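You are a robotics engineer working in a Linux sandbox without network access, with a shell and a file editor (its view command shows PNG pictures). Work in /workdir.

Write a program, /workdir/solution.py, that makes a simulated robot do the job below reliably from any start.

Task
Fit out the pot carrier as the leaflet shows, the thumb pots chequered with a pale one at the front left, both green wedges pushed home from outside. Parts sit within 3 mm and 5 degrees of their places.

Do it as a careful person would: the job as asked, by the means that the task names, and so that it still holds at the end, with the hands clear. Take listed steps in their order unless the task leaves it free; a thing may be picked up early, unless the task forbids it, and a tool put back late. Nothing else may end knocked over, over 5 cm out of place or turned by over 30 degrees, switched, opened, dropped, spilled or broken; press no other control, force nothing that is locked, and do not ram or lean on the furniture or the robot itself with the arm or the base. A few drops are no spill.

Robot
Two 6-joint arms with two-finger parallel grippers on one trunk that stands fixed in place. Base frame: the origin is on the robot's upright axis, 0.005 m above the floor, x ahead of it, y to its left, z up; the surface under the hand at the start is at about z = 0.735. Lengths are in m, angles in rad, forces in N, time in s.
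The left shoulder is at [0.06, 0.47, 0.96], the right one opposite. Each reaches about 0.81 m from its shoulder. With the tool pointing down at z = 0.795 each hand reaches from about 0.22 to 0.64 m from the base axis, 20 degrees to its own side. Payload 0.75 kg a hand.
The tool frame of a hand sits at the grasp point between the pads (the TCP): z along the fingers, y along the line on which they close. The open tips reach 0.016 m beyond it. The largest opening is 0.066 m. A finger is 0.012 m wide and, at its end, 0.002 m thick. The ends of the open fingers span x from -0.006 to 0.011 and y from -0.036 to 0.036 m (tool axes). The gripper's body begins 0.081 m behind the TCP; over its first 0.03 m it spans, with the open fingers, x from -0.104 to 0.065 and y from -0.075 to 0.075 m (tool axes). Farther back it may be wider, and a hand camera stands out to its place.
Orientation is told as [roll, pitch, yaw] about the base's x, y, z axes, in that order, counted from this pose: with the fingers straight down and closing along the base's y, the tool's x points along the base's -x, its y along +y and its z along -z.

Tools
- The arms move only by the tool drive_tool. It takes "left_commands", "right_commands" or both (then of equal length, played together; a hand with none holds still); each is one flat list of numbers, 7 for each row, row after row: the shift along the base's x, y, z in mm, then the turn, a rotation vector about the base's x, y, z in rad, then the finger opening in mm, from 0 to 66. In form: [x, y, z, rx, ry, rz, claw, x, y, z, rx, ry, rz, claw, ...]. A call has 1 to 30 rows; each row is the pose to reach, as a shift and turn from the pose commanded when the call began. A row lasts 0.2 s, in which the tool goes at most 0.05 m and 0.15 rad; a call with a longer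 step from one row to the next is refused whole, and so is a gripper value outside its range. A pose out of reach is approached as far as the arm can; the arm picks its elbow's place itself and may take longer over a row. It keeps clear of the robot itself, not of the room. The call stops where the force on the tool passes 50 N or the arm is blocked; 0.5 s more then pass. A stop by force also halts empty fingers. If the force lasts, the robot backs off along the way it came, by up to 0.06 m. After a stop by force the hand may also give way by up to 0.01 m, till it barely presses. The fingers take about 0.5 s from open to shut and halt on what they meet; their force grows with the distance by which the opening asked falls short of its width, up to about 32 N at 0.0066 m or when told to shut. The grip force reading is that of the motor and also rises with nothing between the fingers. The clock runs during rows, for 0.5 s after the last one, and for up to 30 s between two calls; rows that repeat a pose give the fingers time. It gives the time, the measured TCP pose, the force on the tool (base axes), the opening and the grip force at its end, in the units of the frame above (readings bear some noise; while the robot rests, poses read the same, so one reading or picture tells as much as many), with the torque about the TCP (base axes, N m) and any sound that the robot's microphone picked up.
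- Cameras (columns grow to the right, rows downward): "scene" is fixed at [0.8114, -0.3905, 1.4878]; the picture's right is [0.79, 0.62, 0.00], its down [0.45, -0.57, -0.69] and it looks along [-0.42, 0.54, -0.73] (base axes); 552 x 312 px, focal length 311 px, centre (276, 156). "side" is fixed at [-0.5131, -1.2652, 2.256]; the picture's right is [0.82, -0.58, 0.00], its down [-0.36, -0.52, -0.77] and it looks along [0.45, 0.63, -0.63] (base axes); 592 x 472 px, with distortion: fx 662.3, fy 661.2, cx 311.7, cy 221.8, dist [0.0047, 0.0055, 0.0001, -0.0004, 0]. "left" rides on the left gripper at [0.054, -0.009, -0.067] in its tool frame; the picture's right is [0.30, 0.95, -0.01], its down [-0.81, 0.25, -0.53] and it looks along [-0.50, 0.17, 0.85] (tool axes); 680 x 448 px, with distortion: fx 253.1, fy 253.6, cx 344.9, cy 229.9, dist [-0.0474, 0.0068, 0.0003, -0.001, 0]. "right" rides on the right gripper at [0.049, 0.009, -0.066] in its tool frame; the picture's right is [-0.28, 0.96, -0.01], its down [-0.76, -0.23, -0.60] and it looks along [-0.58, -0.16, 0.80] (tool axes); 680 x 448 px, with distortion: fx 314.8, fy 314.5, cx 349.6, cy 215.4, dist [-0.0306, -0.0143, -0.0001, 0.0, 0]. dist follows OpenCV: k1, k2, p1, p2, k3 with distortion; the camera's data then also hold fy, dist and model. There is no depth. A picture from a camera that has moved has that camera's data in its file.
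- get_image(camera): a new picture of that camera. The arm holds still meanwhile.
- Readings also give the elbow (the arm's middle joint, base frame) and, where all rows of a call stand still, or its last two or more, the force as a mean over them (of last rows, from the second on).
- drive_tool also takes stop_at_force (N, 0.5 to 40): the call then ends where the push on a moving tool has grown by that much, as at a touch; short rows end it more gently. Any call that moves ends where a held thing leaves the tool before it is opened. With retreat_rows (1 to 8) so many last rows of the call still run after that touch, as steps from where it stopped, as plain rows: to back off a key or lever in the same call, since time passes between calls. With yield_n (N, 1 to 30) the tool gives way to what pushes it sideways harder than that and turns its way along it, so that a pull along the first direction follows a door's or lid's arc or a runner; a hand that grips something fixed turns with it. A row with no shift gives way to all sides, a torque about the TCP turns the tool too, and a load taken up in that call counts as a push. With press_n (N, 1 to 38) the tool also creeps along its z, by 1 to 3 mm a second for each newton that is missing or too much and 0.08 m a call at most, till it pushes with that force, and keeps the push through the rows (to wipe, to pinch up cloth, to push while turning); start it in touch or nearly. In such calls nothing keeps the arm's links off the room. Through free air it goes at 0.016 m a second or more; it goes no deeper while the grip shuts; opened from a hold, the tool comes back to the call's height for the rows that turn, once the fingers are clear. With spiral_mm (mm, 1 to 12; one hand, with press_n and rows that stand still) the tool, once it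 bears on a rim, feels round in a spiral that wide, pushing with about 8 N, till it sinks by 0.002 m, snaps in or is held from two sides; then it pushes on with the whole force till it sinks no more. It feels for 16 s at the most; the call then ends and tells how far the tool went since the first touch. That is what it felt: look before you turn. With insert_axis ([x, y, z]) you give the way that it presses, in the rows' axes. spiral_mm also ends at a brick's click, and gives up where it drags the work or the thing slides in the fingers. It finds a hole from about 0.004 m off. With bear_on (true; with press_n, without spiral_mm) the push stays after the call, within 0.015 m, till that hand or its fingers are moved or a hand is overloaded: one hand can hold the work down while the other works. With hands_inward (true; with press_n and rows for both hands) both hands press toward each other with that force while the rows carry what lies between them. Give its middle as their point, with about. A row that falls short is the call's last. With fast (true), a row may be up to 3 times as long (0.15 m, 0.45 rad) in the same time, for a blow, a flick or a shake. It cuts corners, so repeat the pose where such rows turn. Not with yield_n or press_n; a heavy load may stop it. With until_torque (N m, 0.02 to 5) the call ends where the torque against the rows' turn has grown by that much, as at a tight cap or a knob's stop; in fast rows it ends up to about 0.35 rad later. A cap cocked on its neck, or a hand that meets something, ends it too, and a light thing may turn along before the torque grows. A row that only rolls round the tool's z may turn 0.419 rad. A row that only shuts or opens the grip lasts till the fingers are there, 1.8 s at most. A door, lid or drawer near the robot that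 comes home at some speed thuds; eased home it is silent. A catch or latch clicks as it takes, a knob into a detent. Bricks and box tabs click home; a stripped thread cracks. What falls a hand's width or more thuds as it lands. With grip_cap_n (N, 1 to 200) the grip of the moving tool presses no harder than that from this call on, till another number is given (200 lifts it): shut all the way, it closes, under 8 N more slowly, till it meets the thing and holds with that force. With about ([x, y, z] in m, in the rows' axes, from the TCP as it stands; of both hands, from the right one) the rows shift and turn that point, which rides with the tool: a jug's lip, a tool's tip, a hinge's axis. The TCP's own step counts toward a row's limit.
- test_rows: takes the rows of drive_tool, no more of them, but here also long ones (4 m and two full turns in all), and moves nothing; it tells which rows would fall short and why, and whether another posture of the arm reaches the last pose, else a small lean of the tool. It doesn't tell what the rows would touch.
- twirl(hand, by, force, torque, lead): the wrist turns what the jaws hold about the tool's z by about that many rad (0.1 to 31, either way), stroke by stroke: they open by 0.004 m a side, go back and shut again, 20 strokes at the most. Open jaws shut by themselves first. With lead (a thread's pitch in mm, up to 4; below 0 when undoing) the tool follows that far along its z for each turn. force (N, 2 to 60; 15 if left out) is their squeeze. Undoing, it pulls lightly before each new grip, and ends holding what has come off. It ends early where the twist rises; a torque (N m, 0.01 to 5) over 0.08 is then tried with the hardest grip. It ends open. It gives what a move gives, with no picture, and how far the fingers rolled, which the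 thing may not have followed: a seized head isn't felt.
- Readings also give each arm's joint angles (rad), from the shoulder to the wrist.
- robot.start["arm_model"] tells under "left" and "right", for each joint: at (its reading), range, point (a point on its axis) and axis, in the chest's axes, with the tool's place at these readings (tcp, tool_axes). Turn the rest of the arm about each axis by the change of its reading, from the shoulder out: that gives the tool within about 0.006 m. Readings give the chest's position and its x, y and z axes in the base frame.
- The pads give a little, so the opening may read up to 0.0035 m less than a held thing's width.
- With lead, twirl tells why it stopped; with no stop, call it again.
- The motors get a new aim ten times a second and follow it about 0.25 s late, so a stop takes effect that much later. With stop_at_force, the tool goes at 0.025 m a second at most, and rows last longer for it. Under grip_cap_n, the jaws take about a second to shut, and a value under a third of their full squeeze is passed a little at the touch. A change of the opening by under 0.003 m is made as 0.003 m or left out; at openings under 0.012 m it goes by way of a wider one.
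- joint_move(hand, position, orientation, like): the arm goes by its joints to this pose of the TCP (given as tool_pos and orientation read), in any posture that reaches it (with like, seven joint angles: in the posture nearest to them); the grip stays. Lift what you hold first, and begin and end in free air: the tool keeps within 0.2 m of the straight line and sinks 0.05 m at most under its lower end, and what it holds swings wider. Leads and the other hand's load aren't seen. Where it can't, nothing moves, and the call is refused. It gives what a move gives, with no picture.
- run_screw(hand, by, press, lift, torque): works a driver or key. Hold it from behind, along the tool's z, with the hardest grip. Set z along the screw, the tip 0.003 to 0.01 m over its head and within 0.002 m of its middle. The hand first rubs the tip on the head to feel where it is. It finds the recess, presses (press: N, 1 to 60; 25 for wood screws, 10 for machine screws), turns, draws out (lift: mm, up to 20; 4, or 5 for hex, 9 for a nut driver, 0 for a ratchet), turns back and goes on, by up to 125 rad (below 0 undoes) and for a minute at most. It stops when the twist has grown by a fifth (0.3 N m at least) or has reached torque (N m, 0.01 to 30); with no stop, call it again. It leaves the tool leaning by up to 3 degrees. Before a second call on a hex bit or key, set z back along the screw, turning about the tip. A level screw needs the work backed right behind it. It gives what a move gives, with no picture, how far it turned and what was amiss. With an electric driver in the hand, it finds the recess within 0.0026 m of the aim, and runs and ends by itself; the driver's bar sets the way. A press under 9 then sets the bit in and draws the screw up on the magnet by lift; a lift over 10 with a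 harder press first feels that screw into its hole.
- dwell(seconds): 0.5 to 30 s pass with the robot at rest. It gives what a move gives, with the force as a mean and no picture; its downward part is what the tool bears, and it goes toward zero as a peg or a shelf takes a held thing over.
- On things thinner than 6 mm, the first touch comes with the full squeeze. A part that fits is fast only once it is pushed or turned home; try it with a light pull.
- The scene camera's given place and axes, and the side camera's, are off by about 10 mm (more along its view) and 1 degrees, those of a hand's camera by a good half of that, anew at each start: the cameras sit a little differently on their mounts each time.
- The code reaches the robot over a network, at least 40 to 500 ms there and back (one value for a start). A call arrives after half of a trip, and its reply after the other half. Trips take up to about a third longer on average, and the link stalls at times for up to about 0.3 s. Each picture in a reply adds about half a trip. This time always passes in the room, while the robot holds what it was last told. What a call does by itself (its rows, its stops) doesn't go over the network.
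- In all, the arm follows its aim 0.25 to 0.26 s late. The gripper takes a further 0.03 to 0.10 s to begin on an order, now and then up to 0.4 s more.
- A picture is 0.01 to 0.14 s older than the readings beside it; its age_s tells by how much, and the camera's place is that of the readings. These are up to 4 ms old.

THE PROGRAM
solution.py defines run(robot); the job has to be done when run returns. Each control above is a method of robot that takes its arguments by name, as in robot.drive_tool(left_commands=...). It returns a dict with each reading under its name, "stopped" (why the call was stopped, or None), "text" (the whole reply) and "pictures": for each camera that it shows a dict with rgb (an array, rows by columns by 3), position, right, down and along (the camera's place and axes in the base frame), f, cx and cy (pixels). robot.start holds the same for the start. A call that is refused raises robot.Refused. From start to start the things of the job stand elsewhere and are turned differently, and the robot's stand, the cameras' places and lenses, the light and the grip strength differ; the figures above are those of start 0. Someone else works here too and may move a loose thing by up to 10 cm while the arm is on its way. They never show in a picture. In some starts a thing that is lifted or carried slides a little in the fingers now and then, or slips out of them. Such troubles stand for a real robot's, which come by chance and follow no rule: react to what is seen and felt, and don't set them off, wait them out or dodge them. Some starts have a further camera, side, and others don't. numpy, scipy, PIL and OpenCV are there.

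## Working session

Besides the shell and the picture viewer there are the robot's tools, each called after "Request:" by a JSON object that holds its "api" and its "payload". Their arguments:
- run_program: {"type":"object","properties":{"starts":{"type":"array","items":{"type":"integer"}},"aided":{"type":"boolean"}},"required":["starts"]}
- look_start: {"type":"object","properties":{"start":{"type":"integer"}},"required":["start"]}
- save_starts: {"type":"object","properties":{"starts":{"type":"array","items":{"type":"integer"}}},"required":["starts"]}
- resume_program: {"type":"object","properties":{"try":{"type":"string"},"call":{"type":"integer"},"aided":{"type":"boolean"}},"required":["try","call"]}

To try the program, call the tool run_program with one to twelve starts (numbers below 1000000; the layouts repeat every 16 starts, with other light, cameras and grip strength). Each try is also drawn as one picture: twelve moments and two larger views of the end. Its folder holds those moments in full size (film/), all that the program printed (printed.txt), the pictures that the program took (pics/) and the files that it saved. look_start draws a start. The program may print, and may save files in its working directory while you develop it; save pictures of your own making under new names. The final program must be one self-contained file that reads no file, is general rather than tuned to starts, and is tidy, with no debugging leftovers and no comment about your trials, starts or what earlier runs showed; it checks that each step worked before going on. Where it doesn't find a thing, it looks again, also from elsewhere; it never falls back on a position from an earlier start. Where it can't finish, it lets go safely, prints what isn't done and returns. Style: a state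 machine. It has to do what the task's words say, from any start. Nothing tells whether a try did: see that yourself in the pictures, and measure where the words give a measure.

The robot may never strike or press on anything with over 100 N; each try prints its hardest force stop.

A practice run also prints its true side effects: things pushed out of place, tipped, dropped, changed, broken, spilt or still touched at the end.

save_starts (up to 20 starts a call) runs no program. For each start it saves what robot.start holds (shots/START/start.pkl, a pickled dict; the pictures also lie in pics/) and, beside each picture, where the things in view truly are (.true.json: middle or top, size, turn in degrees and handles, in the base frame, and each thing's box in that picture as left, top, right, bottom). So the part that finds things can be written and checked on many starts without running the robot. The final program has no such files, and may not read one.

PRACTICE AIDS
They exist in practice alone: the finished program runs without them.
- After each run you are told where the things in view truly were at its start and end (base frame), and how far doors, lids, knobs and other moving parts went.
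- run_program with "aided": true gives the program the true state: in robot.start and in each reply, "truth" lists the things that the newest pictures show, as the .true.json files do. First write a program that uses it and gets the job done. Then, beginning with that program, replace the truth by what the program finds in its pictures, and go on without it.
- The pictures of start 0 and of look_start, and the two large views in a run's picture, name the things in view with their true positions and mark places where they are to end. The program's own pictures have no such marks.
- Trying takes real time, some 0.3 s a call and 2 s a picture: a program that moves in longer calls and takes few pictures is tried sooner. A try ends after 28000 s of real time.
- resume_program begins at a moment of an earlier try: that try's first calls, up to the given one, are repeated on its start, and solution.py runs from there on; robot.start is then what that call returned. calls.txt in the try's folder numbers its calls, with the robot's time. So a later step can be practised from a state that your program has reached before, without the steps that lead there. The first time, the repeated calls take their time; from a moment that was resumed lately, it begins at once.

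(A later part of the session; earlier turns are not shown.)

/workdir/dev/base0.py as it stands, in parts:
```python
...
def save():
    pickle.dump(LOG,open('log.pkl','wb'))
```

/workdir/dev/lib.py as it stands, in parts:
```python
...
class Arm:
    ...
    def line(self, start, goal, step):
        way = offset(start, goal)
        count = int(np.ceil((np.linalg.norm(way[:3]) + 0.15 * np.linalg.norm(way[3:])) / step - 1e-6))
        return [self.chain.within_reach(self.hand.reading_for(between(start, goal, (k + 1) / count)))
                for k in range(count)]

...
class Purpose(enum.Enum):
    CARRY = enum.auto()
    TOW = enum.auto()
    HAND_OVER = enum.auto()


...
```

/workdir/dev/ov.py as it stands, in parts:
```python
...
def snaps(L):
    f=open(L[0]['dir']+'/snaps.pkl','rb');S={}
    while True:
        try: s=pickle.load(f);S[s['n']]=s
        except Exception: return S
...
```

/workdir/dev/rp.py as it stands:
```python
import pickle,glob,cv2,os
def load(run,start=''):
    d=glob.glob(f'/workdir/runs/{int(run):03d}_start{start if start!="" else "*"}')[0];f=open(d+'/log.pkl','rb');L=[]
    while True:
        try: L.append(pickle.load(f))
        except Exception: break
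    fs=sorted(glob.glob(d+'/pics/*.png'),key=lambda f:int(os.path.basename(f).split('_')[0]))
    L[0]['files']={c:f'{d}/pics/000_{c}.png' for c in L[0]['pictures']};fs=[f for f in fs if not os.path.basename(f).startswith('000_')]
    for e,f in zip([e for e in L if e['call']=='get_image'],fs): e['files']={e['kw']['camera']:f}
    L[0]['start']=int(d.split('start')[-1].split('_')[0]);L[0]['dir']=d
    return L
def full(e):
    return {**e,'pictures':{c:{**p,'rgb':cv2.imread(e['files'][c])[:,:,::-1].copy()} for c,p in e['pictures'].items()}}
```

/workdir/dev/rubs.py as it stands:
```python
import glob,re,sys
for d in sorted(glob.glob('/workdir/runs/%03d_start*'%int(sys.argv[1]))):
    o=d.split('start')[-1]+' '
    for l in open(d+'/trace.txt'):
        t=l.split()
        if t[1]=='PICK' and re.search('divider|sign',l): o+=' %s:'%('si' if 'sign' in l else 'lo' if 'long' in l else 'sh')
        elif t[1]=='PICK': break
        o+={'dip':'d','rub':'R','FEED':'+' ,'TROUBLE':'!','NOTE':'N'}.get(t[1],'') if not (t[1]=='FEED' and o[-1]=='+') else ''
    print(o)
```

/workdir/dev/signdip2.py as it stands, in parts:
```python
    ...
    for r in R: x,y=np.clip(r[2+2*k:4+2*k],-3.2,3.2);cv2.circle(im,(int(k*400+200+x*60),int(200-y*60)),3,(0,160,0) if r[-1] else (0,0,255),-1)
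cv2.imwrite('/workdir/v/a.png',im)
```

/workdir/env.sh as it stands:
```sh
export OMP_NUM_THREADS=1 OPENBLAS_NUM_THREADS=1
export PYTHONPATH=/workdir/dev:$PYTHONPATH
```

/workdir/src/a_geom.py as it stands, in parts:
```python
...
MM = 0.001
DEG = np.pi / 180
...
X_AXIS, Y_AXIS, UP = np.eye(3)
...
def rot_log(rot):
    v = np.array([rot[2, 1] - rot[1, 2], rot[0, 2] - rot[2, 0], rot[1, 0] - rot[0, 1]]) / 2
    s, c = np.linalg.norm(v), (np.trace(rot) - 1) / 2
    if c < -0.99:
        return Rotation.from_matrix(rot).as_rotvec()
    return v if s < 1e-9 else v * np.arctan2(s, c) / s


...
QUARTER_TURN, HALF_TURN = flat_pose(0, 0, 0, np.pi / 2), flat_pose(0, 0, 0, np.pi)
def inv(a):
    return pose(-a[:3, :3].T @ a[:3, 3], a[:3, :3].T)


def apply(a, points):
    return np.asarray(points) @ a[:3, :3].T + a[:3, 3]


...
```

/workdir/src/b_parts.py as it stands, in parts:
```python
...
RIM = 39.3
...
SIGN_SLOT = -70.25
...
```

```bash
cd /workdir && . env.sh; sed -i "s/'NOTE':'N'/'HAND_OVER':'H'/" dev/rubs.py; python3 dev/rubs.py 28 | python3 -c "
import sys,re
print(re.sub('d+',lambda m:str(len(m[0])),sys.stdin.read()))"; cat > dev/signdip3.py <<'E'
import glob,re,sys,cv2
from ov import *
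D=sorted(glob.glob('/workdir/runs/%03d_start*'%int(sys.argv[1])));im=np.full((320,320*len(D),3),255,np.uint8);A=[]
for j,d in enumerate(D):
    r,s=d.split('/')[-1].split('_start');L=rp.load(r,s);S=snaps(L);rows=[];ev=0;grip=0;ln=-9
    for l in open(d+'/trace.txt'):
        t=l.split()
        if t[1]=='HAND_OVER': grip+=1
        if t[1]=='dip':
            ev=1
            if int(t[0])==ln: rows.pop()
        elif t[1]=='FEED': rows[-1][-1]=1
        elif t[1]=='look':
            n=int(t[0]);sn=S[n];B={b[0]:b[1] for b in sn['bodies']}
            if 'sign' not in B: continue
            Q=inv(B['carrier'])@B['sign'];Q=Q@HALF_TURN if Q[0,0]<0 else Q;e=np.r_[Q[:3,3]/MM-np.array((0,SIGN_SLOT,RIM))*sn['scale'],rot_log(Q[:3,:3])/DEG]
            if ev: rows.append([int(s),n,grip,*e,*pe,0]);ln=n
            ev=0;pe=e
    R=np.array(rows);A.append(R);ok=R[:,-1]>0
    print(s,len(R),ok.sum(),'all',np.median(R[:,3:9],0).round(1),'sd',R[:,3:9].std(0).round(1),'in',np.median(R[ok,3:9],0).round(1),'drift',np.median(R[:,3:6]-R[:,9:12],0).round(1))
    for g in range(-3,4): cv2.line(im,(j*320+160+g*50,0),(j*320+160+g*50,320),(200,200,200) if g else (0,0,0));cv2.line(im,(j*320,160+g*50),(j*320+320,160+g*50),(200,200,200) if g else (0,0,0))
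    for r in R[np.argsort(ok)]: x,y=np.clip(r[3:5],-3.1,3.1);cv2.circle(im,(int(j*320+160+x*50),int(160-y*50)),3+int(r[-1]),(0,160,0) if r[-1] else (0,0,255),-1)
    cv2.putText(im,s,(j*320+15,25),0,.6,(0,0,0))
cv2.imwrite('/workdir/v/a.png',im);np.save('/tmp/d3.npy',np.concatenate(A))
E
cd dev; python3 signdip3.py 28
```

```text
109  si:!6!3+6!HH1+!HH2+2+1+!H!!!!HH1!6!8!HH1!8!8!H!8!8!3+1+2!H!6+
111  si:4+3+!HH2+1+1+!HH1+8!8!8!HH1+8!8!8!HH1+
115  si:2+6+!HH3+3+5+!HH8!4+8!1+7+
98  si:1+8!5+!HH1+1+1+!HH1+2+2+

109 81 8 all [ 0.1  0.4 -0.5  0.3  0.1  0.2] sd [1.9 0.6 3.5 0.2 1.4 0.3] in [-0.   0.5 -3.5  0.1  0.1 -0.2] drift [ 0.9  1.3 -4.4]
111 62 8 all [ 0.1  0.  -0.1  0.2  0.1 -0. ] sd [0.6 0.6 1.5 0.1 0.1 0.3] in [ 0.2  0.2 -4.8  0.2  0.1 -0. ] drift [ 0.4  0.7 -4.4]
115 47 8 all [-0.3 -0.8 -0.2 -0.4 -0.1  0.2] sd [0.7 0.6 1.3 0.2 0.3 0.3] in [ 0.8 -0.5 -3.  -0.4 -0.3  0. ] drift [-0.6 -1.4 -4.2]
98 22 8 all [-0.1  0.6 -0.   0.5  0.2  0.1] sd [0.6 0.9 2.2 0.2 0.4 0.4] in [-0.4  0.6 -4.4  0.2  0.1 -0. ] drift [-0.   1.6 -4.9]
```

View /workdir/v/a.png

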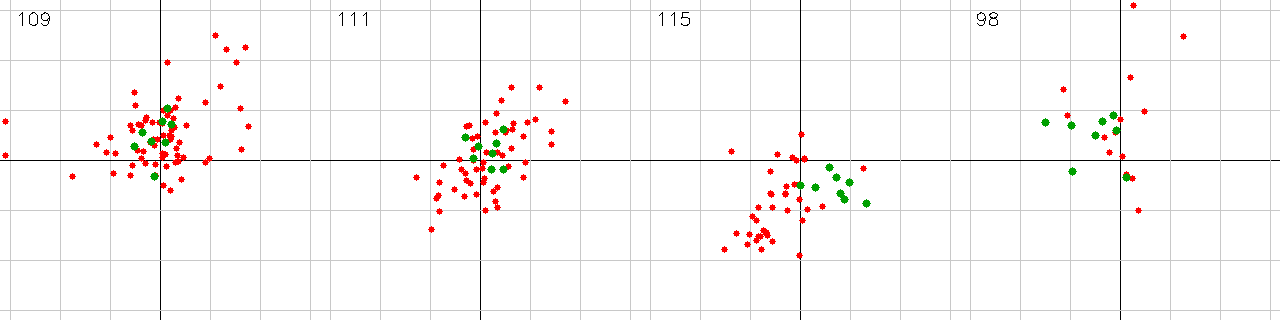

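```bash
cd /workdir/dev && . ../env.sh && cat > creep.py <<'E'
from ov import *
np.set_printoptions(precision=1,suppress=True,linewidth=200,sign=' ')
s=int(sys.argv[2]);L=rp.load(sys.argv[1],s);S=snaps(L);R=np.load('/tmp/d3.npy');R=R[R[:,0]==s];M0=None
for r in R[int(sys.argv[3]):int(sys.argv[4])]:
    sn=S[int(r[1])-1];B={b[0]:b[1] for b in sn['bodies']};H=sn['hands']['left'][0];P=inv(H)@B['sign'];M=inv(H)@sn['camera'];M0=M if M0 is None else M0
    print('%4d g%d'%tuple(r[1:3]),'pre',r[9:12],'post',r[3:9],'IN' if r[-1] else '  ','foot y %.2f top y %.2f'%(P[1,3]/MM,apply(P,UP*.053)[1]/MM),'sc %.4f'%sn['scale'])
E
python3 creep.py 28 111 0 40
```

```text
  56 g0 pre [ 0.6  0.2  4.6] post [ 0.9  0.8 -0.   0.1  0.  -0.4]    foot y 0.26 top y -0.08 sc 0.9275
  63 g0 pre [-0.6 -0.6  4.6] post [-0.4 -0.2 -0.2  0.2  0.1  0.1]    foot y 0.31 top y -0.10 sc 0.9275
  72 g0 pre [ 0.5 -0.3  3.1] post [ 0.9 -0.  -0.4  0.4  0.3 -0.4]    foot y 0.36 top y -0.12 sc 0.9275
  80 g0 pre [-0.4 -0.1  2.4] post [ 0.3  0.3 -3.1  0.   0.1  0. ] IN foot y 0.37 top y -0.12 sc 0.9275
  97 g0 pre [ 0.9  0.3  3.6] post [ 1.4  0.6  0.1  0.1 -0.1 -0.1]    foot y 0.45 top y -0.15 sc 0.9275
 103 g0 pre [ 0.2  0.   3.8] post [ 0.6  0.6 -0.2  0.1 -0.1 -0.2]    foot y 0.47 top y -0.15 sc 0.9275
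 113 g0 pre [-1.   0.1  4.5] post [-0.3  0.5 -4.7  0.  -0.4  0.2] IN foot y 0.47 top y -0.16 sc 0.9275
 170 g2 pre [ 0.1  0.5  5.2] post [ 0.6  1.4  0.1  0.5 -0.   0.3]    foot y 0.20 top y -0.17 sc 0.9275
 180 g2 pre [ 0.  -0.6  4.8] post [ 0.5 -0.2 -4.9  0.3  0.  -0.3] IN foot y 0.37 top y -0.22 sc 0.9275
 193 g2 pre [ 0.1  0.   3.7] post [ 0.2  0.1 -4.2  0.2  0.1 -0. ] IN foot y 0.56 top y -0.25 sc 0.9275
 206 g2 pre [ 0.1  0.1  3.8] post [ 0.5  0.6 -4.9 -0.   0.2 -0. ] IN foot y 0.66 top y -0.26 sc 0.9274
 267 g4 pre [-0.1  0.3  4.5] post [-0.   0.3 -4.1  0.4  0.3 -0.3] IN foot y 0.25 top y -0.15 sc 0.9272
 278 g4 pre [-0.2 -0.2  4.1] post [-0.1  0.5 -0.2  0.4  0.3  0.4]    foot y 0.38 top y -0.16 sc 0.9272
 291 g4 pre [ 0.2 -0.1  3.5] post [ 0.1  0.1  0.1  0.2  0.1  0.3]    foot y 0.53 top y -0.17 sc 0.9272
 300 g4 pre [ 0.5 -0.3  3.4] post [ 1.7  1.2  0.   0.3 -0.2 -0. ]    foot y 0.60 top y -0.17 sc 0.9272
 307 g4 pre [-0.3 -0.7  4.3] post [ 0.5  0.5 -0.   0.3 -0.   0.3]    foot y 0.64 top y -0.16 sc 0.9272
 316 g4 pre [ 0.4 -0.5  3.7] post [ 1.1  0.8  0.1  0.2  0.  -0.7]    foot y 0.68 top y -0.16 sc 0.9272
 328 g4 pre [ 0.1 -1.2  3.5] post [ 0.6 -0.1  0.1  0.1  0.   0.6]    foot y 0.78 top y -0.17 sc 0.9272
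 335 g4 pre [-0.3 -0.5  4.5] post [ 0.1  0.7 -0.1  0.1  0.2 -0.1]    foot y 0.80 top y -0.16 sc 0.9272
 345 g4 pre [-0.4 -0.4  3.7] post [ 0.3  0.9 -0.2  0.2  0.1 -0.3]    foot y 0.83 top y -0.16 sc 0.9272
 372 g4 pre [ 0.  -1.1  5. ] post [ 0.9  0.5 -0.1  0.2  0.  -0.1]    foot y 0.87 top y -0.16 sc 0.9271
 382 g4 pre [-1.  -1.4  3.2] post [-0.1 -0.   0.1  0.1  0.  -0.2]    foot y 0.90 top y -0.16 sc 0.9271
 389 g4 pre [-1.1 -1.7  4.1] post [-1.  -1.4  0.1  0.1  0.1 -0.2]    foot y 0.93 top y -0.16 sc 0.9271
 403 g4 pre [-1.  -1.1  4.5] post [-0.8 -1.  -0.1  0.1  0.2  0.2]    foot y 0.98 top y -0.16 sc 0.9271
 412 g4 pre [-0.8 -0.5  4.2] post [-0.3  0.7 -0.1  0.1  0.1  0.5]    foot y 1.00 top y -0.16 sc 0.9271
 419 g4 pre [-0.2 -1.3  3.7] post [-0.1 -0.7  0.   0.1  0.1  0.6]    foot y 1.01 top y -0.16 sc 0.9271
 427 g4 pre [-0.3 -0.8  3.6] post [-0.1 -0.2 -0.   0.1  0.2  0.1]    foot y 1.03 top y -0.16 sc 0.9271
 433 g4 pre [ 0.7 -0.9  4.9] post [ 1.4  0.3 -0.1  0.2  0.   0.5]    foot y 1.04 top y -0.16 sc 0.9271
 458 g4 pre [-1.1 -1.5  5.3] post [-0.4  0.  -0.1  0.1  0.3 -0.1]    foot y 1.08 top y -0.16 sc 0.9271
 472 g4 pre [-0.8 -1.7  3.9] post [-0.3 -0.7 -0.1  0.2  0.1  0.3]    foot y 1.11 top y -0.15 sc 0.9271
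 486 g4 pre [-0.7 -1.1  3.1] post [-0.5 -0.6 -0.1  0.3  0.1 -0.4]    foot y 1.15 top y -0.16 sc 0.9271
 493 g4 pre [-0.8 -0.9  4.8] post [-0.8 -0.7 -0.1  0.4  0.2  0.2]    foot y 1.16 top y -0.16 sc 0.9271
 499 g4 pre [ 0.3 -0.7  3.7] post [ 0.5  0.1 -0.1  0.2  0.1 -0.2]    foot y 1.17 top y -0.16 sc 0.9271
 507 g4 pre [-0.  -0.4  4.7] post [ 0.5  0.6 -0.1  0.2  0.1  0.5]    foot y 1.18 top y -0.16 sc 0.9271
 515 g4 pre [-0.5 -1.   4.4] post [-0.3 -0.4 -0.1  0.2 -0.1  0.4]    foot y 1.19 top y -0.16 sc 0.9271
 525 g4 pre [-0.6 -0.6  4.4] post [-0.2  0.4 -0.1  0.1  0.  -0.3]    foot y 1.20 top y -0.16 sc 0.9271
 587 g6 pre [ 0.1 -0.   4.4] post [ 0.2 -0.2 -5.   0.2 -0.2 -0. ] IN foot y 0.22 top y -0.15 sc 0.9273
 598 g6 pre [ 0.5  0.3  4.1] post [ 1.2  1.4 -0.3  0.5 -0.3 -0.1]    foot y 0.40 top y -0.18 sc 0.9273
 610 g6 pre [-0.4 -0.8  4.4] post [ 0.7  0.7 -0.4  0.1  0.1  0.2]    foot y 0.50 top y -0.18 sc 0.9273
 620 g6 pre [-0.7 -1.   4.9] post [-0.8 -0.4 -0.   0.2  0.1 -0.2]    foot y 0.64 top y -0.18 sc 0.9273
```

```bash
cd /workdir && wc -l src/*.py && cat src/h_eyes.py
```

```text
   250 src/a_geom.py
   210 src/b_parts.py
   271 src/c_vision.py
   351 src/d_world.py
   265 src/e_search.py
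   132 src/e_space.py
   188 src/f_arms.py
   476 src/g_plan.py
   158 src/h_eyes.py
   604 src/i_job.py
  2905 total


# ---------------------------------------------------------------- looking

def about_pinch(part, spread):
    """A covariance that is given at the finger ends, told in the held part's own axes."""
    carry = adjoint(inv(part.local) @ AT_PINCH)
    return carry @ spread @ carry.T


SEATED_PLAY = {"long divider": doubt((0.7, 0.4, 1.5), (0.5, 0.7, 0.2)),
               "short divider": doubt((0.7, 0.4, 1.5), (0.5, 1.3, 0.4)),
               "sign": doubt((0.7, 0.4, 2), (0.7, 1, 0.7)),
               "pot": doubt((3, 3, 0.7), (0.7, 0.7, 4)),
               "handle": doubt((0.7, 0.7, 1.5), (1.5, 0.6, 0.2)),
               "wedge": doubt((3, 0.7, 1), (2, 2, 3))}


def jolt(body):
    """How far a body may have moved since it was last seen, given what holds it."""
    if body.askew:
        half, to_middle = (body.solid.high - body.solid.low) / 2, adjoint(pose(body.solid.middle))
        levers = np.sqrt(half @ half - half ** 2)
        return to_middle @ doubt(3, 3 * MM / levers / DEG) @ to_middle.T
    if isinstance(body.parent, Hand):
        return about_pinch(body, doubt((3, 0.05, 3), (0.1, 4, 0.1)) if body.kind in SLATS
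                           else doubt((3, 0.3, 3), (2, 4, 2)))
    if body.kind == "carrier":
        return doubt((3, 3, 0.05), (0.02, 0.02, 1.2))
    if body.kind == "stand":
        return doubt(0.5, 0.1)
    if body.parent.kind == "stand":
        return doubt((0.7, 0.5, 0.4), (0.3, 0.3, 0.5))
    if body.parent.kind == "carrier":
        return SEATED_PLAY[body.kind]
    return in_own_axes(doubt((5, 5, 0.3), (0.15, 0.15, min(8, 0.25 / body.solid.radius))), body.place)


class Eyes:
    """Takes the hand cameras to where they can see, and keeps the scene up to date."""

    SPOTS = {"left": ((0.33, 0.18), (0.5, 0.1), (0.58, 0.25), (0.66, 0.44), (0.5, 0.5), (0.31, 0.48)),
             "right": ((0.33, -0.12), (0.55, -0.12), (0.52, 0.12), (0.35, 0.1))}

    def __init__(self, scene, arms):
        self.scene, self.arms = scene, arms
        self.random = np.random.default_rng(0)

    def look(self, hand, *focus, wide=False, second=None):
        """Takes a picture and fits the bodies in focus; if wide, all the others nearby too.

        A second hand adds its picture of the same moment.
        """
        scene, pictures = self.scene, [self.arms[h].snap() for h in (hand, second) if h]
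        bases = [body.parent for body in focus if body.parent in scene.bodies]
        focus = list(dict.fromkeys([*bases, *focus]))
        near = [body for body in scene.bodies if wide and body not in focus
                and np.linalg.norm((body.place - pictures[0].camera)[:3, 3]) < 0.42]
        for body in scene.bodies:
            body.fits = []
        for body in sorted(focus + near, key=lambda body: body.kind != "carrier"):
            body.seen = scene.see(pictures, body, jolt(body) if body in focus else None)
            if body.seen is False:
                body.seen = scene.see(pictures, body, jolt(body) * (6 if body in focus else 1))
            if body.seen:
                body.misses = 0
            elif sum(fit.count for fit in body.fits) > 80:
                body.misses += 1
        if wide:
            self.map_ground(pictures)
        return pictures[0]

    def map_ground(self, pictures):
        for picture in pictures:
            self.scene.ground.take_in(picture, self.scene.table_z)
        for body in self.scene.bodies:
            if not isinstance(body.parent, Hand):
                self.scene.ground.account_for(self.scene.shape(body), RACK * (body.kind in SLATS))

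    def go_see(self, hand, points, distance, slant, **wishes):
        """Takes a hand to a viewpoint; False if there is none within its reach."""
        arm = self.arms[hand]
        if not self.scene.held_by(hand):
            arm.open_aloft(OPEN)
        tool = viewpoint(self.scene, arm, points, distance, slant, **wishes)
        return tool is not None and arm.travel(tool)

    def make_room(self, hand):
        """Sends the other hand out of the way."""
        self.arms[self.scene.other_hand(hand)].park()

    def scan(self, hand, spots):
        """Pictures of the table round each spot, from changing sides."""
        pictures, sides = [], []
        self.make_room(hand)
        for x, y in spots:
            middle = np.array([x, y, self.scene.table_z + 0.02])
            points = middle + np.array(list(itertools.product((-0.07, 0, 0.07), (-0.1, 0, 0.1), (0,))))
            if self.go_see(hand, points, 0.33, 25, floor=0.23, unlike=[middle + s for s in sides[-2:]]):
                pictures.append(self.look(hand, wide=True))
                sides.append(pictures[-1].camera[:3, 3] - middle)
        return pictures

    def scan_table(self, scatter=0.0):
        return [picture for name, spots in self.SPOTS.items() for picture in self.scan(
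            self.scene.hands[name], self.random.normal(spots, scatter))]

    def nearest_hand(self, point):
        return min(self.arms, key=lambda hand: np.linalg.norm(hand.chain.shoulder - point))

    def scan_round(self, point):
        hand, turn = self.nearest_hand(point), self.random.uniform(0, 2 * np.pi)
        return self.scan(hand, [(point + rot_z(turn + k * np.pi / 2)[:, 0] * 0.06)[:2]
                                for k in range(4)])

    def settle(self, pictures):
        """Maps the ground anew from pictures that were taken before the arms' errors were known."""
        scene = self.scene
        scene.ground = Ground(scene.own_width)
        with scene.looking_back():
            for picture in pictures:
                scene.recall(picture)
        self.map_ground(pictures)
        scene.ground.find_wall()

    def find_missing(self, pictures, earlier_searches=0, lost_kinds=()):
        """Searches the pictures for all the parts that aren't known, less strictly each time."""
        scene, least = self.scene, 0.72 - 0.02 * earlier_searches
        with scene.looking_back():
            for kind in COUNTS:
                if kind == "sign" and not scene.of_kind("stand"):
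                    for stand in find_parts(scene, pictures, "sign in stand", 1, least):
                        stand.kind = "stand"
                        scene.add(kind, shifted(stand.place, UP * STAND_FLOOR * MM),
                                  doubt((0.7, 0.4, 0.4), (1.5, 0.3, 0.5)), stand)
                elif kind != "sign" and scene.missing(kind):
                    find_parts(scene, pictures, kind, scene.missing(kind), least)
            for kind in COUNTS:
                if kind in lost_kinds and scene.missing(kind):
                    find_parts(scene, pictures, kind, scene.missing(kind), least, fallen=True)
        self.map_ground([])

    def go_see_part(self, hand, part, place, distance, slant, **wishes):
        outline = self.scene.shape(part, place).outline()
        outline = outline[outline[:, 2] >= np.median(outline[:, 2])]
        return self.go_see(hand, outline[::max(1, len(outline) // 24)], distance, slant, but=[part],
                           facing=place[:3, 1] if part.kind in SLATS else None, **wishes)

    def inspect(self, hand, part, views, also=()):
        """Looks at a part from that many sides; whether it showed."""
        eyes, shown = [], 0
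        for _ in range(views + 1):
            distance = 0.15 + 0.6 * part.solid.radius
            if shown < views and self.go_see_part(hand, part, part.place, distance, 35, unlike=eyes):
                picture = self.look(hand, part, *also, wide=True)
                eyes.append(picture.camera[:3, 3])
                shown += bool(part.seen)
        return shown > 0
```

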